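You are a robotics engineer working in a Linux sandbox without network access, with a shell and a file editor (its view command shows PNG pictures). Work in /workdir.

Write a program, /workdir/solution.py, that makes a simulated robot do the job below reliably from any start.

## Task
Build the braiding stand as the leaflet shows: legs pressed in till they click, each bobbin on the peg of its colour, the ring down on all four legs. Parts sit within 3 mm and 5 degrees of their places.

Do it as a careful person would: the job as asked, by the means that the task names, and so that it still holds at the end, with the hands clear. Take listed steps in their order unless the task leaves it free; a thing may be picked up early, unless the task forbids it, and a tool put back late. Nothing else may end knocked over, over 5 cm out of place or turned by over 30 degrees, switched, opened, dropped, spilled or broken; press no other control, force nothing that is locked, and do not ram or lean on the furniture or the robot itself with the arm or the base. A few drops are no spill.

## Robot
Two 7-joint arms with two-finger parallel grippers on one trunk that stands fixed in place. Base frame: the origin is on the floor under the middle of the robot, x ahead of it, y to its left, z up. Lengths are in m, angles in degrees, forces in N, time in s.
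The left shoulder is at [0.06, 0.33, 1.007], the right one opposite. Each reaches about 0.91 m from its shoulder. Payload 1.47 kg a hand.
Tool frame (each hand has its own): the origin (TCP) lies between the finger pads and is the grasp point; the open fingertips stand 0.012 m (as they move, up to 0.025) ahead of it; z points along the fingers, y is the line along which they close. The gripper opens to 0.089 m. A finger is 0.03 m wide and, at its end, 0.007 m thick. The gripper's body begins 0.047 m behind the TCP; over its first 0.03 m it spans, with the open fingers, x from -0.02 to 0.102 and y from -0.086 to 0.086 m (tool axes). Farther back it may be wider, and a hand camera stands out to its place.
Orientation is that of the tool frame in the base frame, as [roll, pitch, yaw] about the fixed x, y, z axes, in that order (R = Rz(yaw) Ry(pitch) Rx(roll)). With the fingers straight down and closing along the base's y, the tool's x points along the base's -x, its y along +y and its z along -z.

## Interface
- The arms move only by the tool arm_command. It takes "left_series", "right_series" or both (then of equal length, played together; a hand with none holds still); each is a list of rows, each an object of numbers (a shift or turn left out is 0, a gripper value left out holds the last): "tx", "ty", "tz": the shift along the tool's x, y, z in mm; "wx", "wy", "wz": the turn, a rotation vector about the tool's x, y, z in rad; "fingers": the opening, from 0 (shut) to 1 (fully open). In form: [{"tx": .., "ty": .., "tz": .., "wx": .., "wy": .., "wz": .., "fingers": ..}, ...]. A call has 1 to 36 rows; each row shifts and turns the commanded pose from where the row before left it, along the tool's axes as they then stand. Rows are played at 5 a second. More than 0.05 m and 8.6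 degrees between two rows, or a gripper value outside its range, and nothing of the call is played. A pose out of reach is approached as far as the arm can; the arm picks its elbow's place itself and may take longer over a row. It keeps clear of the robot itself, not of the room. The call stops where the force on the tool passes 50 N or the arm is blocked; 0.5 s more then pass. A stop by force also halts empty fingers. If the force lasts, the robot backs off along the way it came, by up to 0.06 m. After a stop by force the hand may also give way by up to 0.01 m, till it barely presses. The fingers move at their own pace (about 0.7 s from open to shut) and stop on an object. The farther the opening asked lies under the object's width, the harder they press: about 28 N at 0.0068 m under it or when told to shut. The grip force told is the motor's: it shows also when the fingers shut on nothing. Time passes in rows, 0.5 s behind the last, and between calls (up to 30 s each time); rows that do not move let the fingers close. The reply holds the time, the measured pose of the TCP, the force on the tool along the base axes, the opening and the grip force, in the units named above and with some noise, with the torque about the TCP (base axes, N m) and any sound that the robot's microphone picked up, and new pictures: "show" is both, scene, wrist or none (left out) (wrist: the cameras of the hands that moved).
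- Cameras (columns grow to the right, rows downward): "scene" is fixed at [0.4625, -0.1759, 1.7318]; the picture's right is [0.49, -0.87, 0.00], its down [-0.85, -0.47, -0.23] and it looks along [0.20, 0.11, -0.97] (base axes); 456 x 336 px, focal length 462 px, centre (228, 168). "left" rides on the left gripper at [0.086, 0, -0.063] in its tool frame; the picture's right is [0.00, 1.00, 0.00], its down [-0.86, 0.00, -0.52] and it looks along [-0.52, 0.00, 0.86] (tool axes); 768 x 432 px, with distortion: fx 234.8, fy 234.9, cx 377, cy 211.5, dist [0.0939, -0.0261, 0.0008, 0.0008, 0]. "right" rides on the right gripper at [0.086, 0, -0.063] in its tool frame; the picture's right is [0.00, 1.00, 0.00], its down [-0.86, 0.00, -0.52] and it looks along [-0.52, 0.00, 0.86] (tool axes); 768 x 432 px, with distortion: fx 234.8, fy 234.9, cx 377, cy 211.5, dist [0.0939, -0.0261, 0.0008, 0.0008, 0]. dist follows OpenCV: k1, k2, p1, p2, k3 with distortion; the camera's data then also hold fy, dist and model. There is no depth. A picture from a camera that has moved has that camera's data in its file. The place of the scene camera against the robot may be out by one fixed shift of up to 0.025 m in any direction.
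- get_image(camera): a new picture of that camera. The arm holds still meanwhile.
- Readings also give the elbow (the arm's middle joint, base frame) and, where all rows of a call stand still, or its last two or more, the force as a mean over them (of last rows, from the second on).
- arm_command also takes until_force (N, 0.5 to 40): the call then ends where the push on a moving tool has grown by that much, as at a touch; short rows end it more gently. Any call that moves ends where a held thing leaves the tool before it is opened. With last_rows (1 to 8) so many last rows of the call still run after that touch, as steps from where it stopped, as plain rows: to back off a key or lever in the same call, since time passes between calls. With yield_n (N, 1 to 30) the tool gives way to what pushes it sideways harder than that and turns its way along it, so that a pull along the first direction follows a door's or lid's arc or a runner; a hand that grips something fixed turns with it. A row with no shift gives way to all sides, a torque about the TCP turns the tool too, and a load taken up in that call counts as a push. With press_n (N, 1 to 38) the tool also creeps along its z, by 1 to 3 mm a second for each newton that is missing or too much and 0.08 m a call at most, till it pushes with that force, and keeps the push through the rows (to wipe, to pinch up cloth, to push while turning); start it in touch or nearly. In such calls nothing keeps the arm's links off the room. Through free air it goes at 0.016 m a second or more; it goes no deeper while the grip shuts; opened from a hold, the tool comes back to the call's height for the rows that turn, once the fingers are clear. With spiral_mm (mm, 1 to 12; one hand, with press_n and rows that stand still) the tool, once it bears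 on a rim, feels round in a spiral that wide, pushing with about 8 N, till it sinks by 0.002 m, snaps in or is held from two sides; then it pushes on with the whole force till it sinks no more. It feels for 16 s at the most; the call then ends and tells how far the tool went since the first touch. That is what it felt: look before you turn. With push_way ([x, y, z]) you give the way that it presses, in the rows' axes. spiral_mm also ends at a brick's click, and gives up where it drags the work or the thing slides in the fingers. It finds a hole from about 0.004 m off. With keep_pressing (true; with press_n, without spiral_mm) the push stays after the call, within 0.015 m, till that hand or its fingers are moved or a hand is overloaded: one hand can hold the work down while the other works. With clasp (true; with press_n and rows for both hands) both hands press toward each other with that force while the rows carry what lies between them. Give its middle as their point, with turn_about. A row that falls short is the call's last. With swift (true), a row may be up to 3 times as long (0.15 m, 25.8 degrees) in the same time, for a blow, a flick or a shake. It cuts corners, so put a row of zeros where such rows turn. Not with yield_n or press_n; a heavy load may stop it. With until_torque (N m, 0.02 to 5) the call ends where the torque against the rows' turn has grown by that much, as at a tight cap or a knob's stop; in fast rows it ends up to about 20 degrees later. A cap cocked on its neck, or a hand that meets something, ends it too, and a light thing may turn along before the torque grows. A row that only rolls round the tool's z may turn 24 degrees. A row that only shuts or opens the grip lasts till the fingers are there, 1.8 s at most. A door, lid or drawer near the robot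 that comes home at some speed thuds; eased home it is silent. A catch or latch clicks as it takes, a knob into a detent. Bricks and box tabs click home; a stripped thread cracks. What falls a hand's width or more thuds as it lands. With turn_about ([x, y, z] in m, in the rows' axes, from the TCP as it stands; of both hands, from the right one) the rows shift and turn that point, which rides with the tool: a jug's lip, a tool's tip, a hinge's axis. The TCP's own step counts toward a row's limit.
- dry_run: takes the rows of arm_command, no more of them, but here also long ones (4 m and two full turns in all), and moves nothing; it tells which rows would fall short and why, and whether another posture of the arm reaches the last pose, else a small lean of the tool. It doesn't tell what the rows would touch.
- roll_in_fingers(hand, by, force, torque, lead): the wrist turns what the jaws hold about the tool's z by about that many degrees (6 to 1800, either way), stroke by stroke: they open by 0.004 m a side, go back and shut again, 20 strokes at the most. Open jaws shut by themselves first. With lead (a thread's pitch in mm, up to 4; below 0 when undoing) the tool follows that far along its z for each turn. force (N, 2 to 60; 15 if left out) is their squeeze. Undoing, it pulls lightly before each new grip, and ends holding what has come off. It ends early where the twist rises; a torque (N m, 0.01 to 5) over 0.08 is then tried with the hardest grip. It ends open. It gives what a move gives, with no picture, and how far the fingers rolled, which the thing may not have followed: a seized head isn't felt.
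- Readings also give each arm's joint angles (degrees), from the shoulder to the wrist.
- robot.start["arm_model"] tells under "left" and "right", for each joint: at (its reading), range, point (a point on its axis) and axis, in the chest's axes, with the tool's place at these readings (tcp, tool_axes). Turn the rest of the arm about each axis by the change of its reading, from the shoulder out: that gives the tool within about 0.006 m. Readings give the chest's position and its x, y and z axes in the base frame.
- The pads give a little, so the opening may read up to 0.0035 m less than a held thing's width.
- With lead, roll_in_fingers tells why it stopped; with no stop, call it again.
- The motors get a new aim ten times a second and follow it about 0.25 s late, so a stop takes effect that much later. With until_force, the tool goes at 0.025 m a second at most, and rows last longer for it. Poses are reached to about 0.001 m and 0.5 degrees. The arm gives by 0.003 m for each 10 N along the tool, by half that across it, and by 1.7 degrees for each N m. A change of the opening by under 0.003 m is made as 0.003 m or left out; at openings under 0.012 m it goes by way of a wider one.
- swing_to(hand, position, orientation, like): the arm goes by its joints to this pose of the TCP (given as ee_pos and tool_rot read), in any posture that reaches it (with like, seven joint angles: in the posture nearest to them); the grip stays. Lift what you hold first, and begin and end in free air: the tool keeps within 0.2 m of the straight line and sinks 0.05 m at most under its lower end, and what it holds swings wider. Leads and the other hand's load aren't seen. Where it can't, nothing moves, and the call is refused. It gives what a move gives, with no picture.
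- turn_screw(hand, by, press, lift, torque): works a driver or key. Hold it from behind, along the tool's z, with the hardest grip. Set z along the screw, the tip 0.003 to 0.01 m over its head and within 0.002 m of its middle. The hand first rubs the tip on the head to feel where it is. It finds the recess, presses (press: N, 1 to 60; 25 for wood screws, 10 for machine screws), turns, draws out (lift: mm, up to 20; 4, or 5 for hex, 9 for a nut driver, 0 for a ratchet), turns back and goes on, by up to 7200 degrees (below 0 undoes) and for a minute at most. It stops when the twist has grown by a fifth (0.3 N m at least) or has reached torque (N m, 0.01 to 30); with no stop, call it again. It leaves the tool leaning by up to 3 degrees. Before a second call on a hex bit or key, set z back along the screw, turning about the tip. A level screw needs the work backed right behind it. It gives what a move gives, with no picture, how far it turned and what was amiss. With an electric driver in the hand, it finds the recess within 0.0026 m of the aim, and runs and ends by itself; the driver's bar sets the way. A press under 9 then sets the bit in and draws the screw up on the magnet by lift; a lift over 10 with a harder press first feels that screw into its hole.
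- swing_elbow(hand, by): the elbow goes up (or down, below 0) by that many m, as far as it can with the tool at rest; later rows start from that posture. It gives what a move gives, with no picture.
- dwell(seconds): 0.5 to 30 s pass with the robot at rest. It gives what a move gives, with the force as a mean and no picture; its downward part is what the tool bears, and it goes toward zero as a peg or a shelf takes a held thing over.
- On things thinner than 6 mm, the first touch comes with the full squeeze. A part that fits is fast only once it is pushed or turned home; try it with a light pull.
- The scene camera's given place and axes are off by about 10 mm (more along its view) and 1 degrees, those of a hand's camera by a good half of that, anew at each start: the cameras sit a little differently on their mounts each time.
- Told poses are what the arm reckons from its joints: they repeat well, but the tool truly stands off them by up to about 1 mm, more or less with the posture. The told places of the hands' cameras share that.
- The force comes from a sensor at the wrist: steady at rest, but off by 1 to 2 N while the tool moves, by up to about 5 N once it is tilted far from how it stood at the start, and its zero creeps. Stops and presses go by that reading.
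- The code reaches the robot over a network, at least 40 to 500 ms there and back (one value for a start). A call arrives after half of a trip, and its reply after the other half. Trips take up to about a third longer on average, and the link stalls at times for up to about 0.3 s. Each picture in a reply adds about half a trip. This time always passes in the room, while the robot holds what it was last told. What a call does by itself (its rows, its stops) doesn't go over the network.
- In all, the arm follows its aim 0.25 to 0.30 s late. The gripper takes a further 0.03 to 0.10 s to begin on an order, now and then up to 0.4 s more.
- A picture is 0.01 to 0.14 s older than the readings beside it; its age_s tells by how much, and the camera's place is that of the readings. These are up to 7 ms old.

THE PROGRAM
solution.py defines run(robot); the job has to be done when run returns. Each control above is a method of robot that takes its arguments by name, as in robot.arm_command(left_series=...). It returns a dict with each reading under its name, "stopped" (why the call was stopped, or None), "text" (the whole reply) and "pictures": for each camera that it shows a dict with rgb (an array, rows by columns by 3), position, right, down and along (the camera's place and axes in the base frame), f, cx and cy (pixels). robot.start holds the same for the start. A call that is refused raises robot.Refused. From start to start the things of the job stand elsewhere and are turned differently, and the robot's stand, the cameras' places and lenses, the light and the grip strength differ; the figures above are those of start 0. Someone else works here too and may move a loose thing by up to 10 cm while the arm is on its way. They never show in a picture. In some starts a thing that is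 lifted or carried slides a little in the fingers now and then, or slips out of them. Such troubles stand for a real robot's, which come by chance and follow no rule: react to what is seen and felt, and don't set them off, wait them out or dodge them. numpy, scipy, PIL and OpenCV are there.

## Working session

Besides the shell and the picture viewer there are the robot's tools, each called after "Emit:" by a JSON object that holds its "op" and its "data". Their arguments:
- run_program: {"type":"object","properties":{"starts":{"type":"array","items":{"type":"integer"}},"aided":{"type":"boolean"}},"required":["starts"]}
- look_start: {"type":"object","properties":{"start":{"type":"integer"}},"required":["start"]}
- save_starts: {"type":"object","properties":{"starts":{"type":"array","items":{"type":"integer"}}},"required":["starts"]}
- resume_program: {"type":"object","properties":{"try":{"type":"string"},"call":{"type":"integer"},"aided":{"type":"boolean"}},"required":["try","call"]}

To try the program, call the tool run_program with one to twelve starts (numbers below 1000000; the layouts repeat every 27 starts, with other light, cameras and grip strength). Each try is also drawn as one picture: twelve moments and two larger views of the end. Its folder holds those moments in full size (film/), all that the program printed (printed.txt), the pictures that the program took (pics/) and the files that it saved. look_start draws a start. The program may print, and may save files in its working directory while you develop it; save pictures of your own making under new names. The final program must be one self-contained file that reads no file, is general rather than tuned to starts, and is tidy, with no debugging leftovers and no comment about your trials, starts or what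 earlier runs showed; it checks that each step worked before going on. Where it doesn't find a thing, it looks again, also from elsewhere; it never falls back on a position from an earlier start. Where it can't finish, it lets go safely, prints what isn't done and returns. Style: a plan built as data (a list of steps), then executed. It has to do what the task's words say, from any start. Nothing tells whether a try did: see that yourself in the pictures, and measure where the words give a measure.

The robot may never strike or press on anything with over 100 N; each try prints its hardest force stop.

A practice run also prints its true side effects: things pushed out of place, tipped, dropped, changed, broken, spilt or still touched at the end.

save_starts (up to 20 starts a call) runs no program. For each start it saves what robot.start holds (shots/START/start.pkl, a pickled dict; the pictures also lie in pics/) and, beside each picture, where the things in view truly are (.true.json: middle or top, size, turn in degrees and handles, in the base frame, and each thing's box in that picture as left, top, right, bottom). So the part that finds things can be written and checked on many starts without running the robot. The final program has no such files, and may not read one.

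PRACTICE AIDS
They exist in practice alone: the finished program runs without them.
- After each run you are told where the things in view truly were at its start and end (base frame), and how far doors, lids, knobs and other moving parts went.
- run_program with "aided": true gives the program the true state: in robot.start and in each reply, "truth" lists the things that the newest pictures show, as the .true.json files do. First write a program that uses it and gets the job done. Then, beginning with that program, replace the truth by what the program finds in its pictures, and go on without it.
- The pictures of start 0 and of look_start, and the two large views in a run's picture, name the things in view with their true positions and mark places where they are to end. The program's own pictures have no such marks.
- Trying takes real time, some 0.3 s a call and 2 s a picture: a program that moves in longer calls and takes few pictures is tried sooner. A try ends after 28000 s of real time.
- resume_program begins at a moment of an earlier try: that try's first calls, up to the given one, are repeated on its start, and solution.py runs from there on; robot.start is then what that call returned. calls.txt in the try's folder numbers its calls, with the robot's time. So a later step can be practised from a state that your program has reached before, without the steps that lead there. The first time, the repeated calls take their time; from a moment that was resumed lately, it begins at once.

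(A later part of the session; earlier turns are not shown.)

```bash
cd /workdir; cat src/d_plan.py src/e_arms.py
```

```text
# --------------------------------------------------------------------------- grips and paths

HANDS = ('left', 'right')
DOWN = np.diag([1.0, -1.0, -1.0])
HOVER = 0.05
SLACK = {'leg': 0.008, 'bobbin': 0.007, 'ring': 0.022}
TIP = np.array([-0.015, 0, 0.0245])  # the leading edge of the shut fingers of a leaning hand


def aimed(heading, tilt, roll=0):
    """The tool's axes when it leans by `tilt` toward `heading`, with its camera on top."""
    angles = np.stack(np.broadcast_arrays(heading, -np.asarray(tilt), roll), -1)
    return Rotation.from_euler('ZYX', angles, degrees=True).as_matrix() @ DOWN


def angles_of(tools):
    """Heading, tilt and roll: the inverse of aimed()."""
    rotation = tools[..., :3, :3] @ DOWN
    return (yaw_of(rotation), np.degrees(np.arcsin(np.clip(rotation[..., 2, 0], -1, 1))),
            np.degrees(np.arctan2(rotation[..., 2, 1], rotation[..., 2, 2])))


def way_in(tools):
    """The most upward direction along which the open fingers can come and go."""
    across = tools[..., :3, 1]
    return unit(UP - across * across[..., 2:])


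@dataclass
class Grips:
    """Ways to hold a part: the tool's pose in the part's frame, the width held, and a cost."""
    poses: np.ndarray
    widths: np.ndarray
    costs: np.ndarray

    @classmethod
    def of(cls, rows):
        return cls(*(np.array(column) for column in zip(*rows)))


def side_grips(radius, reach, offsets, depths):
    """Grips across a cylinder whose wall runs `reach` either way from its middle."""
    along = np.linspace(-reach, reach, 41)
    for tilt, offset, depth in itertools.product(range(-90, 90, 10), offsets, depths):
        rotation = aimed(0, tilt)
        tool = pose_of(offset * UP - depth * rotation[:, 2], rotation)
        x, _, z = placed(inverse(tool), np.outer(along, UP)).T
        touched = along[(np.abs(x) < 0.0151) & (z > -0.0135) & (z < 0.0246)]
        if len(touched) and np.ptp(touched) > 0.016:
            yield tool, 2 * radius, touched.min(), touched.max(), depth


def leg_grips():
    grips = side_grips(LEG_RADIUS, LEG_SHOULDER, np.arange(-3, 4) * 0.01, (0.005, 0.014, 0.021))
    return Grips.of((tool, width, 100 * max(0.035 - high + low, 0) + 60 * (depth - 0.005) + 10 * abs(low + high))
                    for tool, width, low, high, depth in grips)


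def bobbin_grips():
    grips = side_grips(BOBBIN_RADIUS, 0.0185, np.arange(-3, 4) * 0.004, (0.005, 0.012, 0.019))
    rows = [(tool, width, 500 * max(0.0145 - min(-low, high), 0) + 60 * (depth - 0.005))
            for tool, width, low, high, depth in grips if min(-low, high) > 0.004]
    by_the_ends = turned([np.pi / 2, 0, 0]) @ DOWN
    rows += [(pose_of(-depth * by_the_ends[:, 2], by_the_ends), 2 * BOBBIN_END, 1 + 100 * depth)
             for depth in (0.012, 0.018, 0.024, 0.03)]
    return Grips.of(rows)


def ring_grips():
    """Grips on the ring's wall, with one finger in the middle hole."""
    rows = []
    for heading, tilt, side, depth in itertools.product(range(-30, 60, 15), (10, 20, 30), (-1, 1), (0.008, 0.014, 0.021)):
        rotation = aimed(heading, tilt)
        tool = pose_of(side * 0.053 * rotation[:, 1] - depth * rotation[:, 2], rotation)
        rows.append((tool, 0.054, 300 * (depth - 0.008) + abs(heading) / 45 + tilt / 30))
    return Grips.of(rows)


def squared(pose):
    """The same round part, with its axis pointing upward and its y level."""
    axis = pose[:3, 2] * np.sign(pose[2, 2] or 1)
    across = unit(np.cross(UP, axis)) if tilt_of(pose) > 3 else unit(np.cross(axis, [1, 0, 0]))
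    return pose_of(pose[:3, 3], np.column_stack([np.cross(across, axis), across, axis]))


def alike(thing, pose):
    """Poses in which a part would look the same as in the given one."""
    if thing.kind == 'ring':
        return pose @ pose_of(rotation=(DOWN if pose[2, 2] < 0 else np.eye(3)) @ yawed(np.arange(0, 360, 90)))
    spins = yawed(np.arange(0, 360, 15))
    return squared(pose) @ pose_of(rotation=np.concatenate([spins, spins @ DOWN]))


@dataclass
class Stop:
    """A pose of a part, with the best tool pose and its cost for each hand and grip."""
    pose: np.ndarray
    tools: np.ndarray
    costs: np.ndarray
    onward: float = 0.0  # the cost of getting the part from here to its goal


@dataclass
class Move:
    """One carry: which hand takes the part how, and where it puts it down."""
    cost: float
    hand: str
    width: float
    take: np.ndarray
    put: np.ndarray
    pose: np.ndarray
    final: bool


class Planner:
    """Chooses hands, grips, resting places and paths that are in reach and clear of things."""

    FULL_STRETCH = 0.638
    REGRIP_COST = 7

    def __init__(self, room, shoulders):
        self.room, self.shoulders = room, shoulders
        self.grips = {'leg': leg_grips(), 'bobbin': bobbin_grips(), 'ring': ring_grips()}
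        self.banned = []

    def stretch(self, hand, tools):
        """The distance that upper arm and forearm have to span."""
        wrist = tools[..., :3, 3] - 0.2467 * tools[..., :3, 2] - self.shoulders[hand]
        along = (wrist * tools[..., :3, 2]).sum(-1)
        return np.hypot(along, np.sqrt(np.maximum(length(wrist) ** 2 - along ** 2, 0)) - 0.076)

    def within_reach(self, hand, tool):
        while self.stretch(hand, tool) > self.FULL_STRETCH:
            tool = shifted(tool, 0.002 * unit((self.shoulders[hand] - tool[:3, 3]) * [1, 1, 0.2]))
        return tool

    def strain(self, hand, tools):
        """How awkward tool poses are for an arm; inf where it cannot work in them."""
        heading, tilt, roll = angles_of(tools)
        x, y = np.moveaxis(tools[..., :2, 3] - self.shoulders[hand][:2], -1, 0)
        swing = (heading - np.degrees(np.arctan2(y, x)) + 180) % 360 - 180
        stretch = np.maximum(self.stretch(hand, tools), self.stretch(hand, shifted(tools, HOVER * UP)))
        cost = ((tilt - 32) / 35) ** 2 + (roll / 20) ** 2 + (swing / 70) ** 2 + 2 * np.maximum((stretch - 0.6) / 0.04, 0) ** 2
        possible = (stretch < self.FULL_STRETCH) & (np.abs(swing) < 125) & (np.abs(heading) < 150)
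        possible &= (np.abs(roll) < 46) & (tilt > -45) & (tools[..., 2, 2] < -0.45)
        for other, tool in self.banned:
            if other == hand:
                possible &= np.abs(tools - tool).max((-1, -2)) > 0.2
        return np.where(possible, cost, np.inf)

    def room_for(self, tools, widths, slack, part, without):
        """The clearance of a hand that comes down open around a part and shuts on it."""
        sizes, index = np.unique(widths, return_inverse=True)
        opened, shut = (np.array([hand_balls(width + extra) for width in sizes]) for extra in (slack, 0))
        room = self.room.clearance(placed(tools, shut[index, :, :3]), shut[index, :, 3], without)
        for height in (0, 0.012, 0.03, 0.05, 0.075):
            left = np.nonzero(room > 0.001)[0]
            centres = placed(shifted(tools[left], height * way_in(tools[left])), opened[index[left], :, :3])
            radii = opened[index[left], :, 3]
            room[left] = np.minimum(room[left], self.room.clearance(centres, radii, without))
            if part is not None:
                room[left] = np.minimum(room[left], 4 * (part.distance(centres) - radii).min(-1))
        return room

    def costs_of(self, tools, widths, slack, part, without):
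        """The cost of tool poses for each hand."""
        costs = np.array([self.strain(hand, tools) for hand in HANDS])
        usable = np.isfinite(costs).any(0)
        if usable.any():
            room = self.room_for(tools[usable], np.broadcast_to(widths, usable.shape)[usable], slack, part, without)
            costs[:, usable] += np.where(room > 0.001, 5 * np.maximum(1 - room / 0.011, 0) ** 2, np.inf)
        return costs

    def stop(self, thing, pose, grips):
        part = copy(thing)
        part.pose = pose
        tools = alike(thing, pose) @ grips.poses[:, None]
        costs = self.costs_of(tools, grips.widths[:, None], SLACK[thing.kind], part, [thing])
        return Stop(pose, tools[np.arange(len(tools)), costs.argmin(-1)], costs.min(-1) + grips.costs / 2)

    def resting_places(self, thing):
        """Free poses for a part on and beside the leg board: first standing ones, then lying ones."""
        room = self.room
        if thing.kind == 'ring':
            return [[shifted(room.rest.pose, (REST_TOP + RING_FACE) * UP)] if room.rest.pose is not None else []]
        if room.board.pose is None:
            return []
        radius, _, half = thing.shape.hull[0].half
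        spots = [(x, y, z) for x in (-0.058, 0, 0.058) for y, z in ((-0.04, BOARD_TOP), (RAIL_OFFSET, RAIL_TOP), (0.125, 0))]
        spots += [(-0.1, -0.006, BOARD_TOP), (0.1, -0.006, BOARD_TOP)]
        if thing.kind == 'leg':
            standing = [pose_of((x, RAIL_OFFSET, LEG_STORED)) for x in SLOTS]
        else:
            standing = [pose_of((x, y, z + half)) for x, y, z in spots]
        lying = [pose_of((x, y, z + radius), yawed(yaw) @ turned([0, np.pi / 2, 0]))
                 for x, y, z in [(-0.07, 0.135, 0), (0, 0.135, 0), (-0.058, -0.02, BOARD_TOP), (0, -0.008, BOARD_TOP)]
                 for yaw in range(0, 180, 30)]

        def free(pose):
            points = placed(pose, thing.shape.points)
            points = points[points[:, 2] > pose[2, 3] - 0.4 * lowest_point(thing.shape, pose)]
            return room.clearance(points, 0, [thing]) > 0.005 and (
                thing is room.held or length(pose[:3, 3] - thing.pose[:3, 3]) > 0.01)

        return [[pose for pose in room.board.pose @ np.array(layer) if free(pose)] for layer in (standing, lying)]

    def next_move(self, thing, goal, holder=None, grip=None):
        """The first carry on the cheapest way to a goal, or None. A held part keeps its grip."""
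        grips = self.grips[thing.kind]
        if grip is None:
            start = self.stop(thing, thing.pose, grips)
        else:
            start = Stop(thing.pose, np.array([[thing.pose @ grip.poses[0]]] * 2),
                         np.where([[hand == holder] for hand in HANDS], 0, np.inf))

        def move_to(stop):
            end = stop if grip is None else self.stop(thing, stop.pose, grip)
            costs = start.costs + end.costs
            best = np.unravel_index(costs.argmin(), costs.shape)
            return Move(costs[best] + stop.onward, HANDS[best[0]], (grip or grips).widths[best[1]],
                        start.tools[best], end.tools[best], stop.pose, stop.pose is goal)

        if not np.isfinite(start.costs).any():
            return None
        stops = [self.stop(thing, goal, grips)] if goal is not None else []
        moves = [move_to(stop) for stop in stops]
        for rank, layer in enumerate(self.resting_places(thing)):
            if any(move.cost < (rank + 1.5) * self.REGRIP_COST for move in moves):
                break
            added = [replace(self.stop(thing, pose, grips), onward=np.inf if stops else 0) for pose in layer]
            for stop in added * 2 * (goal is not None):
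                stop.onward = self.REGRIP_COST + min((stop.costs + other.costs).min() + other.onward
                                                     for other in stops + added if other is not stop)
            stops += added * (goal is not None)
            moves += [move_to(stop) for stop in added]
        return min((move for move in moves if np.isfinite(move.cost)), key=lambda move: move.cost, default=None)

    def opening_for(self, thing, tool, width):
        """The widest useful opening that costs no clearance."""
        least = SLACK[thing.kind]
        slacks = [least + extra for extra in (0.01, 0.006, 0.003, 0)]
        rooms = [self.room_for(tool[None], [width], slack, None, [thing])[0] for slack in slacks]
        return width + next(slack for slack, room in zip(slacks, rooms) if room >= min(rooms[-1] - 0.0005, 0.007))

    def press(self, thing, point, parked):
        """The hand and the tool pose that put the shut fingers' edge on a point, or None."""
        rotations = aimed(*np.reshape(np.meshgrid(np.arange(-120, 121, 15), np.arange(10, 56, 5)), (2, -1)))
        tools = pose_of(point - rotations @ TIP - 0.0015 * unit(rotations[:, :, 2] * [1, 1, 0]), rotations)
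        costs = self.costs_of(tools, 0.0, 0, None, [thing]) + angles_of(tools)[1] / 12
        costs += [[hand in parked] for hand in HANDS]
        hand, best = np.unravel_index(costs.argmin(), costs.shape)
        return (HANDS[hand], tools[best]) if np.isfinite(costs[hand, best]) else None

    def line(self, hand, start, end, step=0.03):
        """Poses from one to another, close enough together to be the rows of a move."""
        first, last = np.array(angles_of(start)), np.array(angles_of(end))
        count = int(max(length(end[:3, 3] - start[:3, 3]) / step, np.abs(last - first).sum() / 7.5)) + 1
        fractions = np.arange(1, count + 1)[:, None] / count
        poses = pose_of(start[:3, 3] + fractions * (end - start)[:3, 3], aimed(*(first + fractions * (last - first)).T))
        return [self.within_reach(hand, pose) for pose in poses]

    def path(self, hand, start, end, opening, grip=None):
        """Poses that rise, cross over everything, and stop at or above the end."""
        balls = hand_balls(opening)
        if grip is not None:
            points = placed(inverse(grip), self.room.held.shape.points)
            balls = np.vstack([balls, np.c_[points, np.full(len(points), 0.003)]])
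            balls = np.vstack([balls, balls[-len(points):] - np.r_[0.02 * start[2, :3], 0]])
        lowest, options = max(start[2, 3], end[2, 3]), []
        near = length(end[:3, 3] - start[:3, 3]) < 0.03
        for height in [0] * int(near) + list(lowest + np.arange(0, 0.2, 0.015)):
            corners = [shifted(pose, max(height - pose[2, 3], 0) * UP) for pose in (start, end)]
            fine = np.array([self.within_reach(hand, corners[0]), *self.line(hand, *corners, step=0.012)])
            room = self.room.clearance(placed(fine, balls[:, :3]), balls[:, 3]).min()
            options.append((room, corners))
            if room > (0.016 if height else 0.004):
                break
        _, (first, last) = max(options, key=lambda option: option[0])
        rise = self.line(hand, start, first) if first[2, 3] > start[2, 3] + 0.002 else []
        return rise + rise[-1:] + self.line(hand, rise[-1] if rise else start, last)


# ---------------------------------------------------------------------------------- the arms

class Mishap(Exception):
    """Something went otherwise than planned; the step can be tried again."""


class Arms:
    """The robot's controls, in terms of poses."""

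    WIDEST = 0.0887
    MOST_ROWS = 36
    GIVE = 0.0012  # the most that an outstretched arm yields upward for each N

    def __init__(self, robot):
        self.robot, self.readings = robot, robot.start
        self.clicks = 0
        self.aims = {hand: self.pose(hand) for hand in HANDS}  # the commanded poses, from which rows go on
        chest = pose_of(robot.start['chest position'], np.transpose(robot.start['chest axes']))
        self.shoulders = {hand: placed(chest, np.array(robot.start['arm_model'][hand]['point']))[0] for hand in HANDS}

    def pose(self, hand):
        rotation = Rotation.from_euler('xyz', self.readings[hand + '_tool_rot'], degrees=True)
        return pose_of(self.readings[hand + '_ee_pos'], rotation.as_matrix())

    def opening(self, hand):
        return self.readings[hand + '_opening']

    def joints(self, hand):
        return np.array(self.readings[hand + '_joint angles'])

    def act(self, control, **arguments):
        """Calls a control that moves; returns why it was stopped, if it was."""
        try:
            self.readings = control(**arguments)
        except self.robot.Refused as refusal:
            raise Mishap(f'the robot refused: {refusal}') from None
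        self.clicks += any('snap' in line or 'click' in line
                           for line in self.readings['text'].splitlines() if line.startswith('heard'))
        return self.readings['stopped']

    def note_aim(self, hand, aim):
        """Keeps track of the commanded pose, which the tool is close to unless it bears on something."""
        off = gap(aim, self.pose(hand))
        close = length(off[:3]) < 0.002 and length(off[3:]) < 0.015
        bearing = self.readings[hand + '_wrist_force'][2] > 5 and not self.readings['stopped']
        self.aims[hand] = aim if bearing else nudged(aim, 0.35 * off) if close else self.pose(hand)

    def rows(self, hand, poses):
        rows = []
        for before, after in zip([self.aims[hand], *poses], poses):
            step = gap(np.eye(4), inverse(before) @ after) * np.repeat([1000, 1], 3)
            rows.append(dict(zip(('tx', 'ty', 'tz', 'wx', 'wy', 'wz'), step.tolist())))
        return rows

    def follow(self, hand, poses, opening=None, **options):
        """Moves through poses and comes to rest; returns why it was stopped, if it was."""
        poses = [*poses, *poses[-1:]]
        for first in range(0, len(poses), self.MOST_ROWS):
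            part = poses[first:first + self.MOST_ROWS]
            rows = self.rows(hand, part)
            if opening is not None:
                rows[0]['fingers'] = min(opening / self.WIDEST, 1.0)
            stopped = self.act(self.robot.arm_command, **{hand + '_series': rows}, **options)
            self.note_aim(hand, part[-1])
            if stopped:
                return stopped
        return None

    def can_follow(self, hand, poses):
        few = [poses[int(k)] for k in np.linspace(0, len(poses) - 1, min(len(poses), self.MOST_ROWS)).round()]
        try:
            return 'fall short' not in self.robot.dry_run(**{hand + '_series': self.rows(hand, few)})['text']
        except self.robot.Refused:
            return False

    def fingers(self, hand, opening):
        if self.act(self.robot.arm_command, **{hand + '_series': [{'fingers': min(opening / self.WIDEST, 1.0)}]}):
            self.aims[hand] = self.pose(hand)

    def swing(self, hand, pose, like):
        orientation = Rotation.from_matrix(pose[:3, :3]).as_euler('xyz', degrees=True)
        stopped = self.act(self.robot.swing_to, hand=hand, position=pose[:3, 3].tolist(),
                           orientation=orientation.tolist(), like=list(like))
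        self.note_aim(hand, pose)
        return stopped

    def feel_in(self, hand, force, width):
        """Presses straight down and feels round in a spiral till the held part sinks in."""
        self.act(self.robot.arm_command, **{hand + '_series': [{}] * 5}, press_n=force, spiral_mm=width,
                 push_way=(-self.pose(hand)[2, :3]).tolist())
        self.aims[hand] = self.pose(hand)
```

```bash
cd /workdir; cat src/f_build.py
```

```text
# ----------------------------------------------------------------------------------- the job

@dataclass(eq=False)
class Seat:
    """A place on the base: the part for it, its pose there, and how far it slides in."""
    name: str
    kind: str
    pose: np.ndarray
    depth: float
    colour: str = None


LEG_SEATS = [Seat(f'the leg by the {name} peg', 'leg', pose_of((*at, LEG_SEAT)), 0.0155) for name, at in zip(COLOURS, HOLES)]
BOBBIN_SEATS = [Seat(f'the {name} bobbin', 'bobbin', pose_of((*at, BOBBIN_SEAT)), 0.022, name) for name, at in PEGS.items()]
RING_SEATS = [Seat('the ring', 'ring', pose_of((0, 0, RING_SEAT)), 0.015)]

# Poses of the left hand, mirrored for the right one, as (x, y, z above the table, heading, tilt).
# PARK is in the base frame; the viewpoints are reckoned from the stand's base.
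PARK = (0.46, 0.36, 0.28, -15, 35)
USUAL_JOINTS = (0, 0, 0, 110, 0, 40, 0)
WIDE_VIEWS = [(-0.04, 0.24, 0.23, -5, 25), (0, 0.29, 0.21, -65, 55)]
CLOSE_VIEWS = [(-0.03, 0.07, 0.18, -45, 25), (-0.14, 0.08, 0.2, 5, 52)]
SPARE_VIEWS = [(0.06, 0.1, 0.22, -20, 40), (0.02, 0.4, 0.23, 0, 35), (-0.17, 0.25, 0.21, 0, 22), (-0.15, 0, 0.2, -30, 20)]


class Builder:
    """Carries out the steps of the plan."""

    def __init__(self, robot):
        self.robot, self.arms, self.room = robot, Arms(robot), Room()
        self.planner = Planner(self.room, self.arms.shoulders)
        self.cameras = {hand: Camera(np.eye(4)) for hand in HANDS}
        self.pictures = 0
        self.middle = WORK_AREA.mean(0)
        self.parked = set()
        self.holder, self.grip = None, None
        self.clicked, self.presses = set(), {}

    # ---- moving

    def pose_for(self, hand, spec, origin=(0, 0)):
        x, y, z, heading, tilt = spec
        side = 1 if hand == 'left' else -1
        pose = pose_of((origin[0] + x, origin[1] + side * y, self.room.table + z), aimed(side * heading, tilt))
        return self.planner.within_reach(hand, pose)

    def move(self, hand, poses, opening=None, **options):
        """Follows poses and makes sure that what the hand held is still in it."""
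        stopped = self.arms.follow(hand, poses, opening, **options)
        self.check_hold()
        return stopped

    def straight(self, hand, pose, step=0.02, **options):
        return self.move(hand, self.planner.line(hand, self.arms.aims[hand], pose, step), **options)

    def check_hold(self):
        thing, hand = self.room.held, self.holder
        if thing is None:
            return
        thing.pose = self.arms.pose(hand) @ inverse(self.grip.poses[0])
        if self.arms.opening(hand) < self.grip.widths[0] - 0.008:
            self.holder = self.grip = self.room.held = None
            self.room.lose(thing, self.pictures)
            raise Mishap(f'the {thing.name} has slipped out of the fingers')

    def path_to(self, hand, pose, opening=None):
        grip = self.grip.poses[0] if hand == self.holder else None
        return self.planner.path(hand, self.arms.aims[hand], pose, max(opening or 0, self.arms.opening(hand)), grip)

    def unwind(self, hand, pose):
        """Lifts a hand and swings it to a place high above a pose, with the arm in its usual posture."""
        height = self.room.table + PARK[2]
        here, there = (self.planner.within_reach(hand, shifted(tool, max(height - tool[2, 3], 0) * UP))
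                       for tool in (self.arms.aims[hand], pose))
        if here[2, 3] > self.arms.pose(hand)[2, 3] + 0.01:
            self.straight(hand, here, 0.03)
        stopped = self.arms.swing(hand, there, USUAL_JOINTS)
        self.check_hold()
        if stopped:
            raise Mishap('the arm was stopped in its swing')

    def travel(self, hand, pose, opening=None, onward=()):
        """Goes over everything to a pose, or to a free place above it; False if that or the way on is out of reach."""
        self.parked.discard(hand)
        path = self.path_to(hand, pose, opening)
        if not self.arms.can_follow(hand, [*path, pose, *onward]):
            self.unwind(hand, pose)
            path = self.path_to(hand, pose, opening)
            if not self.arms.can_follow(hand, [*path, pose, *onward]):
                return False
        rise = [step for step in path if length(step[:2, 3] - self.arms.aims[hand][:2, 3]) < 0.002][:-1]
        if opening is not None and rise and self.move(hand, rise):
            raise Mishap('the hand was stopped as it rose')
        if self.move(hand, path[len(rise):] if opening is not None else path, opening):
            raise Mishap('the hand was stopped on its way')
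        if length(self.arms.pose(hand)[:3, 3] - path[-1][:3, 3]) > 0.005:
            self.unwind(hand, pose)
        return True

    def park(self, hand):
        """Takes a hand out of the way and gives its arm the usual posture."""
        if hand not in self.parked:
            self.unwind(hand, self.pose_for(hand, PARK))
            self.parked.add(hand)

    def make_way_for(self, hand):
        self.park(HANDS[hand == 'left'])

    def park_both(self):
        try:
            self.park('right')
        except Mishap:
            self.park('left')
        for hand in HANDS:
            self.park(hand)

    def come_down(self, hand, tool, lift, focus, opening=None):
        """Brings a hand to `lift` short of a pose, looking as it goes. Returns what the last look confirmed."""
        hover = shifted(tool, lift)
        self.make_way_for(hand)
        if not self.travel(hand, hover, opening, [tool]):
            self.planner.banned.append((hand, tool))
            raise Mishap('the arm does not reach there')
        if self.arms.pose(hand)[2, 3] > hover[2, 3] + 0.015:
            before = self.positions(focus)
            self.look(hand, focus)
            if length(self.positions(focus) - before).max(initial=0) > 0.006:
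                raise Mishap('things are not quite as they seemed')
        if length(self.arms.pose(hand)[:3, 3] - hover[:3, 3]) > 0.004 and self.straight(hand, hover, until_force=6):
            self.back_off(hand, tool, 'the hand touched something on its way down')
        return self.look(hand, focus)

    def positions(self, things):
        return np.reshape([thing.pose[:3, 3] for thing in [*things, self.room.held] if thing], (-1, 3))

    def retreat(self, hand):
        tool = self.arms.aims[hand]
        self.move(hand, [self.planner.within_reach(hand, shifted(tool, way * way_in(tool))) for way in (0.006, 0.02, 0.045, 0.07)])

    def back_off(self, hand, tool, trouble):
        """Gives up on a tool pose: draws the hand back, looks again and reports the mishap."""
        self.planner.banned.append((hand, tool))
        self.retreat(hand)
        self.look(hand)
        raise Mishap(trouble)

    # ---- looking

    def snap(self, hand):
        picture = self.robot.get_image(camera=hand)['pictures'][hand]
        view = View(picture, self.cameras[hand], self.arms.pose(hand), self.arms.opening(hand), self.pictures)
        self.pictures += 1
        if hand == self.holder:
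            self.room.fit_held(view, self.arms.pose(hand))
            self.grip.poses[0] = inverse(self.room.held.pose) @ self.arms.pose(hand)
        elif self.holder:
            view.carried = [copy(self.room.held)]
        return view

    def look(self, hand, focus=()):
        """Checks the things against a new picture; a mishap if one of `focus` has gone."""
        confirmed = self.room.take_in(self.snap(hand), focus)
        for thing in focus:
            if thing.pose is None:
                raise Mishap(f'the {thing.name} is not where it was')
        return confirmed

    def visit(self, hand, spec):
        """Takes a hand to a viewpoint, and tells whether it can get there."""
        self.make_way_for(hand)
        return self.travel(hand, self.pose_for(hand, spec, self.middle), None if hand == self.holder else self.arms.WIDEST)

    def survey(self):
        """Finds the base, calibrates both cameras on it, and then finds everything else."""
        room = self.room

        def sight_base(views):
            evidence = [Evidence(view, []) for view in views]
            pose = search(room.base.shape, evidence, room.table, [])
            return pose if pose is not None and agreement(room.base.shape, evidence, pose)[0] > 0.3 else None

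        room.base.pose, room.table = None, TABLE_HEIGHT
        self.cameras = {hand: Camera(np.eye(4)) for hand in HANDS}
        self.park_both()
        pose = sight_base([self.snap(hand) for hand in HANDS])
        if pose is not None:
            self.middle = pose[:2, 3]
        views = [self.snap(hand) for hand in HANDS[::-1] for spec in WIDE_VIEWS + CLOSE_VIEWS if self.visit(hand, spec)]
        room.base.pose = sight_base(views)
        if room.base.pose is None or not room.calibrate(views):
            raise Mishap('the views do not agree on the base')
        room.views, self.middle = views, room.base.pose[:2, 3]
        room.leaflet.pose = search_leaflet(views, room.base.pose[:3, 3])
        room.find_missing()

    def hunt(self, needed):
        """Looks for what is missing, from one viewpoint after another; a mishap if it is needed and not found."""
        room = self.room
        lost = [thing for thing in room.missing() if thing in needed or not (self.holder or thing.given_up)]
        if self.holder:
            stations = [(hand, None) for hand in HANDS if hand != self.holder] + [(self.holder, spec) for spec in WIDE_VIEWS + SPARE_VIEWS]
        else:
            hands = sorted(HANDS, key=lambda hand: hand in self.parked)
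            stations = [(hand, spec) for specs in (CLOSE_VIEWS + WIDE_VIEWS, SPARE_VIEWS) for hand in hands for spec in specs]
        for hand, spec in [(None, None)] + stations:
            if hand and (spec is None or self.visit(hand, spec)):
                self.look(hand)
            lost = [thing for thing in lost if thing.pose is None and not room.find(thing)]
            if not lost:
                return
        for thing in lost:
            thing.given_up = True
        if set(lost) & set(needed):
            raise Mishap(f'the {lost[0].name} is not to be found')

    # ---- handling

    def choose(self, things, goal):
        """The best next move for any of some things; tool poses that have failed are the last choice."""
        for _ in range(2):
            options = [(self.planner.next_move(thing, goal, self.holder, self.grip), thing) for thing in things]
            options = [(move, thing) for move, thing in options if move]
            if options:
                return min(options, key=lambda option: option[0].cost + (option[0].hand in self.parked))
            self.planner.banned = []
        raise Mishap(f'there is no way to bring the {things[0].name} to its place')

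    def take(self, move, thing):
        """Picks a thing up, after a close look at it."""
        hand, grip = move.hand, inverse(thing.pose) @ move.take
        opening = self.planner.opening_for(thing, move.take, move.width)
        self.come_down(hand, move.take, 0.07 * way_in(move.take), [thing], opening)
        tool = thing.pose @ grip
        room = self.planner.room_for(tool[None], [move.width], opening - move.width, None, [thing])[0]
        if length(tool[:3, 3] - move.take[:3, 3]) > 0.008 or room < 0:
            raise Mishap(f'the {thing.name} lies otherwise than it seemed to')
        self.straight(hand, shifted(tool, 0.06 * way_in(tool)))
        self.straight(hand, tool, until_force=6)
        if length(self.arms.pose(hand)[:3, 3] - tool[:3, 3]) > 0.003:
            self.room.lose(thing, self.pictures)
            self.back_off(hand, move.take, f'the fingers were stopped on the way to the {thing.name}')
        self.arms.fingers(hand, 0)
        if abs(self.arms.opening(hand) - move.width) > (0.008 if thing.kind == 'ring' else 0.003):
            self.arms.fingers(hand, opening)
            self.room.lose(thing, self.pictures)
            self.back_off(hand, move.take, f'the fingers have missed the {thing.name}')
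        self.room.unload(thing)
        self.holder, self.room.held = hand, thing
        self.grip = Grips(grip[None], np.array([self.arms.opening(hand)]), np.zeros(1))
        self.move(hand, [shifted(self.arms.aims[hand], height * UP) for height in (0.003, 0.008, 0.016, 0.028, HOVER)])
        self.look(hand)

    def height_over(self, tool):
        return self.arms.pose(self.holder)[2, 3] - tool[2, 3]

    def slide_in(self, tool, depth):
        """Lowers the held part into its hole or onto its peg, feeling for it if it bears on the rim."""
        hand = self.holder
        self.straight(hand, shifted(tool, (depth + 0.012) * UP), until_force=5)
        self.straight(hand, shifted(tool, -0.002 * UP), step=0.003, until_force=5)
        if depth - 0.005 < self.height_over(tool) < depth + 0.006:
            self.arms.feel_in(hand, 14, 5)
            self.check_hold()
        if self.height_over(tool) > depth - 0.005:
            self.back_off(hand, tool, f'the {self.room.held.name} has not gone in')

    def push(self, hand, force):
        """Pushes straight down, from a touch, with up to a force; True if there was a click."""
        clicks = self.arms.clicks
        self.straight(hand, shifted(self.arms.aims[hand], -self.arms.GIVE * force * UP), 0.002, until_force=force)
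        return self.arms.clicks > clicks

    def put(self, move, seat):
        """Brings the held thing to the end of a move and lets go of it."""
        room, hand, thing = self.room, self.holder, self.room.held
        anchor = room.base if move.final else room.rest if thing.kind == 'ring' else room.board
        place = inverse(anchor.pose) @ move.put @ inverse(self.grip.poses[0])
        focus = [room.base] * move.final
        if self.come_down(hand, move.put, HOVER * UP, focus) != focus:
            self.room.take_in(self.snap(HANDS[hand == 'left']), [])
        if anchor.pose is None:
            raise Mishap(f'the {anchor.name} is not where it was')
        tool = anchor.pose @ place @ self.grip.poses[0]
        change = gap(move.put, tool)
        if length(change[:3]) > 0.008 or length(change[3:]) > 0.08:
            return
        if move.final or (thing.kind == 'leg' and tilt_of(move.pose) < 1):
            clicks = self.arms.clicks
            self.slide_in(tool, seat.depth if seat else LEG_SEATS[0].depth)
            height = self.height_over(tool)
            if move.final and (thing.kind == 'leg' or height > 0.002):
                self.push(hand, 18)
            if move.final and self.arms.clicks > clicks:
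                self.clicked.add(seat)
        else:
            self.straight(hand, shifted(tool, 0.012 * UP), until_force=5)
            self.straight(hand, shifted(tool, -0.004 * UP), step=0.002, until_force=3)
        height = max(self.height_over(tool), 0)
        self.let_go()
        thing.pose = shifted(anchor.pose @ place, height * UP * move.final)
        if move.final:
            room.base.riders[thing] = inverse(room.base.pose) @ thing.pose
        self.look(hand, focus + [thing])

    def let_go(self):
        hand, thing = self.holder, self.room.held
        opening = self.grip.widths[0] + SLACK[thing.kind]
        self.holder = self.grip = self.room.held = None
        thing.since = self.pictures
        self.arms.fingers(hand, opening)
        self.retreat(hand)

    def press(self, thing, seat):
        """Presses a part home with the tips of the shut fingers."""
        points = [thing.pose[:3, 3] + thing.shape.hull[0].half[2] * UP]
        if thing.kind == 'ring':
            points = placed(thing.pose, 0.055 * yawed([0, 90, 180, 270])[:, :, 0]) + RING_FACE * UP
            points = points[np.argsort(-points[:, 2])]
        for point in points:
            found = self.planner.press(thing, point, self.parked)
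            if found is None:
                self.planner.banned = []
                raise Mishap(f'there is no room to press the {thing.name} home')
            hand, tool = found
            offset = tool[:3, 3] - thing.pose[:3, 3]
            self.come_down(hand, tool, 0.03 * UP, [self.room.base, thing], 0)
            tool = pose_of(thing.pose[:3, 3] + offset, tool[:3, :3])
            self.straight(hand, shifted(tool, 0.01 * UP))
            if not self.straight(hand, shifted(tool, -0.008 * UP), 0.003, until_force=4):
                self.back_off(hand, tool, f'the fingertips have missed the {thing.name}')
            if any(self.push(hand, force) for force in ((27, 40) if thing.kind == 'leg' else (20,))):
                self.clicked.add(seat)
            self.retreat(hand)
        self.presses[seat] = self.presses.get(seat, 0) + 1
        thing.since = self.pictures
        self.room.base.riders[thing] = seat.pose @ pose_of(rotation=levelled(inverse(self.room.base.pose) @ thing.pose)[:3, :3])
        self.room.put(self.room.base, self.room.base.pose)
        self.look(hand, [self.room.base, thing])

    # ---- judging

    def parts_for(self, seat):
        return {'leg': self.room.legs, 'ring': [self.room.ring]}.get(seat.kind) or [self.room.bobbins[seat.colour]]

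    def misfit(self, thing, seat):
        """How far a thing is from a seat: sideways, upward, and in degrees."""
        local = inverse(self.room.base.pose @ seat.pose) @ thing.pose
        twist = abs((yaw_of(local) + 45) % 90 - 45) if seat.kind == 'ring' else 0
        return length(local[:2, 3]), local[2, 3], max(tilt_of(local), twist)

    def occupant(self, seat):
        """The part that has gone into a seat, if not yet all the way."""
        for thing in self.parts_for(seat):
            if thing in self.room.known():
                aside, above, degrees = self.misfit(thing, seat)
                if aside < 0.005 and above < seat.depth - 0.003 and degrees < 8:
                    return thing
        return None

    def is_home(self, seat):
        thing = self.occupant(seat)
        if thing is None:
            return False
        aside, above, degrees = self.misfit(thing, seat)
        presses = self.presses.get(seat, 0)
        heard = seat.kind != 'leg' or seat in self.clicked or presses >= 2
        return heard and aside < 0.003 and above < (0.003 if presses else 0.002) and degrees < 5

    # ---- the steps

    def fill(self, seat):
        """Gets the right part into a seat, all the way."""
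        room = self.room
        for _ in range(10):
            parts = self.parts_for(seat)
            self.hunt([room.base] + parts * (not self.holder))
            if self.holder:
                goal = room.base.pose @ seat.pose if room.held in parts else None
                self.put(self.choose([room.held], goal)[0], seat)
            elif self.is_home(seat):
                self.planner.banned = []
                room.base.riders[self.occupant(seat)] = inverse(room.base.pose) @ self.occupant(seat).pose
                return
            elif self.occupant(seat):
                if self.presses.get(seat, 0) >= 3:
                    break
                self.press(self.occupant(seat), seat)
            else:
                taken = [self.occupant(other) for other in LEG_SEATS]
                self.clicked.discard(seat)
                self.take(*self.choose([part for part in parts if part not in taken], room.base.pose @ seat.pose))
        raise Mishap(f'{seat.name} is not home')

    def inspect(self, seats):
        """Measures the seated parts from several sides and sets right what is not home."""
        for _ in range(3):
            for seat in seats:
                self.fill(seat)
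            parts = [self.occupant(seat) for seat in seats]
            for hand in sorted(HANDS, key=lambda hand: hand in self.parked):
                for spec in (CLOSE_VIEWS[1], WIDE_VIEWS[1]):
                    if self.visit(hand, spec):
                        self.look(hand, [self.room.base, *parts])
            if all(self.is_home(seat) for seat in seats):
                return
        raise Mishap('not every part is home')

    def give_up(self):
        """Sets down what is held and takes the hands away."""
        for _ in range(3):
            try:
                if self.holder:
                    self.put(self.choose([self.room.held], None)[0], None)
                if not self.holder:
                    return self.park_both()
            except Mishap as mishap:
                print(f'While clearing up: {mishap}.')
        if self.holder:
            here = self.arms.pose(self.holder)
            self.arms.follow(self.holder, self.planner.line(self.holder, here, shifted(here, -0.3 * UP)), until_force=4)
            self.let_go()


@dataclass
class Step:
    title: str
    action: callable
    arguments: tuple = ()
    tries: int = 8


PLAN = [
    Step('find the parts', Builder.survey, tries=3),
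    *(Step(f'press in {seat.name}', Builder.fill, (seat,)) for seat in LEG_SEATS),
    *(Step(f'put {seat.name} on its peg', Builder.fill, (seat,)) for seat in BOBBIN_SEATS),
    Step('check the legs and the bobbins', Builder.inspect, (LEG_SEATS + BOBBIN_SEATS,)),
    *(Step(f'put {seat.name} down on the legs', Builder.fill, (seat,)) for seat in RING_SEATS),
    Step('check the whole stand', Builder.inspect, (LEG_SEATS + BOBBIN_SEATS + RING_SEATS,)),
    Step('take the hands away', Builder.park_both),
]


def attempt(builder, step):
    """Carries out a step, again after a mishap; True if it has been done."""
    for _ in range(step.tries):
        try:
            step.action(builder, *step.arguments)
            return True
        except Mishap as mishap:
            print(f'{step.title}: {mishap}.')
    return False


def run(robot):
    builder = Builder(robot)
    for number, step in enumerate(PLAN):
        if not attempt(builder, step):
            builder.give_up()
            print('Not done: ' + '; '.join(left.title for left in PLAN[number:]) + '.')
            return
    print('The stand is built.')
```

```bash
cd /workdir; cat dev/trace.py dev/tr.sh dev/rs.py dev/ed.py; cat dev/h4.py; ls runs/015_start2 runs/015_start0
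```

```text
# ===== DEV TRACE =====
import pickle as _pk, time as _tm, traceback as _tb, os as _os
np.set_printoptions(precision=1, suppress=True, linewidth=200)
_T = {'truth': {}, 'f': None, 'b': None, 'shots': []}
_TN = dict(ring='braiding ring', leg='stand leg', board='leg board', bobbin='braiding bobbin', base='braiding stand base')
def _log(*a):
    print(*a, file=_T['f'], flush=True)
def _pd(T): return '[%.4f %.4f %.4f|%.1f %.1f %.1f]' % (*T[:3, 3], *angles_of(T))
class _Proxy:
    def __init__(s, r): s._r = r; s.start = r.start; s.Refused = r.Refused; s.n = 0
    def __getattr__(s, name):
        f = getattr(s._r, name)
        def call(**k):
            s.n += 1
            try: rep = f(**k)
            except s._r.Refused as e: _log(s.n, name, 'REFUSED', e); raise
            if name == 'get_image': _T['truth'] = rep.get('truth'); _T['pic'] = rep['pictures'][k['camera']]
            elif name == 'dry_run':
                if 'fall short' in rep['text']: _log(s.n, 'DRY', rep['text'][:260].replace('\n', ' '))
            else:
                h = k.get('hand') or ('left' if 'left_series' in k else 'right')
                T = pose_of(rep[h + '_ee_pos'], Rotation.from_euler('xyz', rep[h + '_tool_rot'], degrees=True).as_matrix())
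                ex = [x for x in rep['text'].split('\n') if x.startswith(('heard', 'the ')) and 'joints allow' not in x]
                o = {a: v for a, v in k.items() if a in ('until_force', 'press_n')}
                _log(s.n, '%.0fs' % rep['time_s'], name[:5], h[0], len(k.get(h + '_series', [])), o or '', _pd(T), 'o%.1f' % (1000 * rep[h + '_opening']), 'F', np.array(rep[h + '_wrist_force']),
                     'J', np.array(rep[h + '_joint angles']).astype(int) if name != 'arm_command' or len(k[h + '_series']) > 9 and not o else '', (rep['stopped'] or '')[11:110], *[x[:90] for x in ex])
            return rep
        return call
def _err(t):
    c = [x for x in _T['truth'] or [] if x['name'] == _TN.get(t.kind)]
    if t.pose is None: return t.name + ' LOST'
    if not c: return '%s %s t%.0f' % (t.name, t.pose[:3, 3] * 1000, tilt_of(t.pose))
    x = min(c, key=lambda x: length(x['centre'] - t.pose[:3, 3])); d = (t.pose[:3, 3] - x['centre']) * 1000
    if t.shape.flat: d[2] = (t.pose[2, 3] - 0.74) * 1000
    return '%s err%s t%.1f/%d' % (t.name, d, tilt_of(t.pose), min(x['tilt'], 180 - x['tilt'])) + (' y%.1f' % ((yaw_of(t.pose) - x['yaw'] + 45) % 90 - 45) if t.kind in ('ring', 'base') else '')
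def _wrap(cls, name, before=None, after=None):
    f = getattr(cls, name)
    def g(self, *a, **k):
        if before: before(self, *a, **k)
        r = f(self, *a, **k)
        if after: after(self, r, *a, **k)
        return r
    setattr(cls, name, g)
def _state(room): return [(t.name, None if t.pose is None else t.pose.copy()) for t in [*room.loose, room.rest, room.leaflet]]
def _snap(b, v, hand):
    _T['shots'].append(dict(pic=_T['pic'], truth=_T['truth'], hand=hand, tool=b.arms.pose(hand), opening=b.arms.opening(hand), cam=copy(b.cameras[hand]), table=b.room.table,
                            held=b.room.loose.index(b.room.held) if b.room.held else None, state=_state(b.room), call=b.robot.n))
_wrap(Builder, 'snap', after=_snap)
_wrap(Room, 'fit_held', before=lambda r, v, t: _T.update(pre=r.held.pose.copy()), after=lambda r, ok, v, t: _log('   held', v.number, round(ok, 2), _err(r.held), 'chg', gap(_T['pre'], r.held.pose) * np.repeat([1000, 57.3], 3)))
_wrap(Room, 'take_in', before=lambda r, v, f: _T.update(miss=r.missing()), after=lambda r, c, v, f: _log('   look', v.number, '; '.join(('' if t in c else '?') + _err(t) for t in f), *['LOST ' + t.name for t in r.missing() if t not in _T['miss']]))
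_wrap(Room, 'find', after=lambda r, ok, t: _log('   find', len(r.views_of(t)), _err(t)))
_wrap(Room, 'calibrate', after=lambda r, ok, v: _log('   calib', ok, _err(r.base), r.table, [gap(np.eye(4), c.mount) * np.repeat([1000, 57.3], 3) for c in _T['b'].cameras.values()]))
_wrap(Builder, 'choose', after=lambda b, r, *a: _log('   CHOOSE', r[1].name, r[0].hand, 'cost %.1f' % r[0].cost, 'final' if r[0].final else 'RELAY', _pd(r[0].take), _pd(r[0].put), r[0].width))
_wrap(Builder, 'slide_in', before=lambda b, t, d: _log('   slide_in', _pd(t)))
_wrap(Builder, 'press', before=lambda b, t, s: _log('   PRESS', s.name, np.array(b.misfit(t, s)) * [1000, 1000, 1], s in b.clicked))
_wrap(Builder, '__init__', after=lambda b, *a: _T.update(b=b))
_attempt, _run = attempt, run
def attempt(b, step):
    _log('==', step.title); ok = _attempt(b, step)
    if step.action.__name__ == 'inspect' and b.room.base.pose is not None:
        _log('   misfits', *[np.array(b.misfit(b.occupant(s), s)) * [1000, 1000, 1] for s in step.arguments[0] if b.occupant(s)], 'clicked', len(b.clicked))
    return ok
_init = Mishap.__init__
Mishap.__init__ = lambda s, m: (_init(s, m), _log('   MISHAP', m))[0]
def run(robot):
    _T['f'] = open('trace.txt', 'w'); t = _tm.time()
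    try: _run(_Proxy(robot))
    except Exception: _log(_tb.format_exc()); print(_tb.format_exc()[-700:])
    _log('real', _tm.time() - t, 'cpu', _tm.process_time())
    for s in _T['shots']: s['pic'] = {k: v for k, v in s['pic'].items() if k != 'rgb'}; s['cam'] = (s['cam'].mount, s['cam'].tint)
    _pk.dump(_T['shots'], open('shots.pkl', 'wb'))
#!/bin/sh
# condensed trace: tr.sh run [from-pattern]
sed -e 's/{.until_force.: \([0-9]*\)}/u\1/' -e 's/ arm_c / /' -e 's/ row [0-9]* ([a-z]* hand): the force on the tool changed.*commanded pose now[a-z ]*/ STOP/' -e 's/ row [0-9]* ([a-z]* hand): the force on the tool changed[a-z ;]*/ STOP/' -e 's/  */ /g' -e 's/\[ /[/g' -e 's/ J $//' -e 's/0\.\([0-9][0-9][0-9][0-9]\)/.\1/g' /workdir/runs/$1/trace.txt
"""replay shots of a run"""
from data import *
import cv2,json
TN=dict(ring='braiding ring',leg='stand leg',board='leg board',bobbin='braiding bobbin',base='braiding stand base')
def shots(run):
    S=pickle.load(open(f'/workdir/runs/{run}/shots.pkl','rb'))
    F=sorted([f for f in glob.glob(f'/workdir/runs/{run}/pics/*.png') if not os.path.basename(f).startswith('000_')],key=lambda f:int(os.path.basename(f).split('_')[0]))
    assert len(F)==len(S),(len(F),len(S))
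    for k,(s,f) in enumerate(zip(S,F)): s['file']=f; s['k']=k
    return S
def view_of(s,cam=None):
    p=dict(s['pic']); p['rgb']=cv2.imread(s['file'])[:,:,::-1].copy()
    return View(p,cam or Camera(*s['cam']),s['tool'],s['opening'],s['k'])
_R=Room()
def room_of(s):
    r=_R; r.table=s['table']; r.views=[]
    for t,(n,p) in zip([*r.loose,r.rest,r.leaflet],s['state']): t.pose=None if p is None else p.copy(); t.since=0
    r.held=None if s['held'] is None else r.loose[s['held']]
    return r
def terr(t,s):
    c=[x for x in s['truth'] or [] if x['name']==TN.get(t.kind)]
    if not c or t.pose is None: return 'n/a'
    x=min(c,key=lambda x:length(x['centre']-t.pose[:3,3])); d=(t.pose[:3,3]-x['centre'])*1000
    return '%s t%.1f/%d'%(d.round(1),tilt_of(t.pose),min(x['tilt'],180-x['tilt']))
class F:
    def __init__(s,name): s.n='/workdir/src/'+name; s.s=open(s.n).read()
    def __enter__(s): return s
    def __exit__(s,t,*a):
        if t is None: open(s.n,'w').write(s.s)
    def __call__(s,a,b):
        assert s.s.count(a)==1,(s.s.count(a),a)
        s.s=s.s.replace(a,b)
    def between(s,a,b,new):
        i=s.s.index(a); j=s.s.index(b,i) if b else len(s.s); s.s=s.s[:i]+new+s.s[j:]
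from rs import *
import time
S=shots('008_start2')
for k in (12,13,19,20,29,30,31,40,42):
    s=S[k]; r=room_of(s); v=view_of(s); t=r.held
    x=min([x for x in s['truth'] if x['name']=='stand leg'],key=lambda x:length(x['centre']-t.pose[:3,3]))
    P=pose_of(x['centre'],t.pose[:3,:3] if k==30 else np.eye(3)); o=[]
    if k<29 or k in(30,31): P=t.pose.copy()
    L=inverse(s['tool'])@P; print(k,'y in tool',round(L[1,3]*1000,1),end=' ')
    for d in (0,7,22,47,-6):
        t.pose=shifted(P,d/1000*UP); v.carried=[]; t0=time.time()
        q=r.fit_held(v,s['tool']); o.append('%.2f %s'%(q,terr(t,s)))
    print(' | '.join(o),round(time.time()-t0,2))
runs/015_start0:
calls.txt
film
film.png
pics
printed.txt
shots.pkl
solution.py
trace.txt

runs/015_start2:
calls.txt
film
film.png
pics
printed.txt
shots.pkl
solution.py
trace.txt
```

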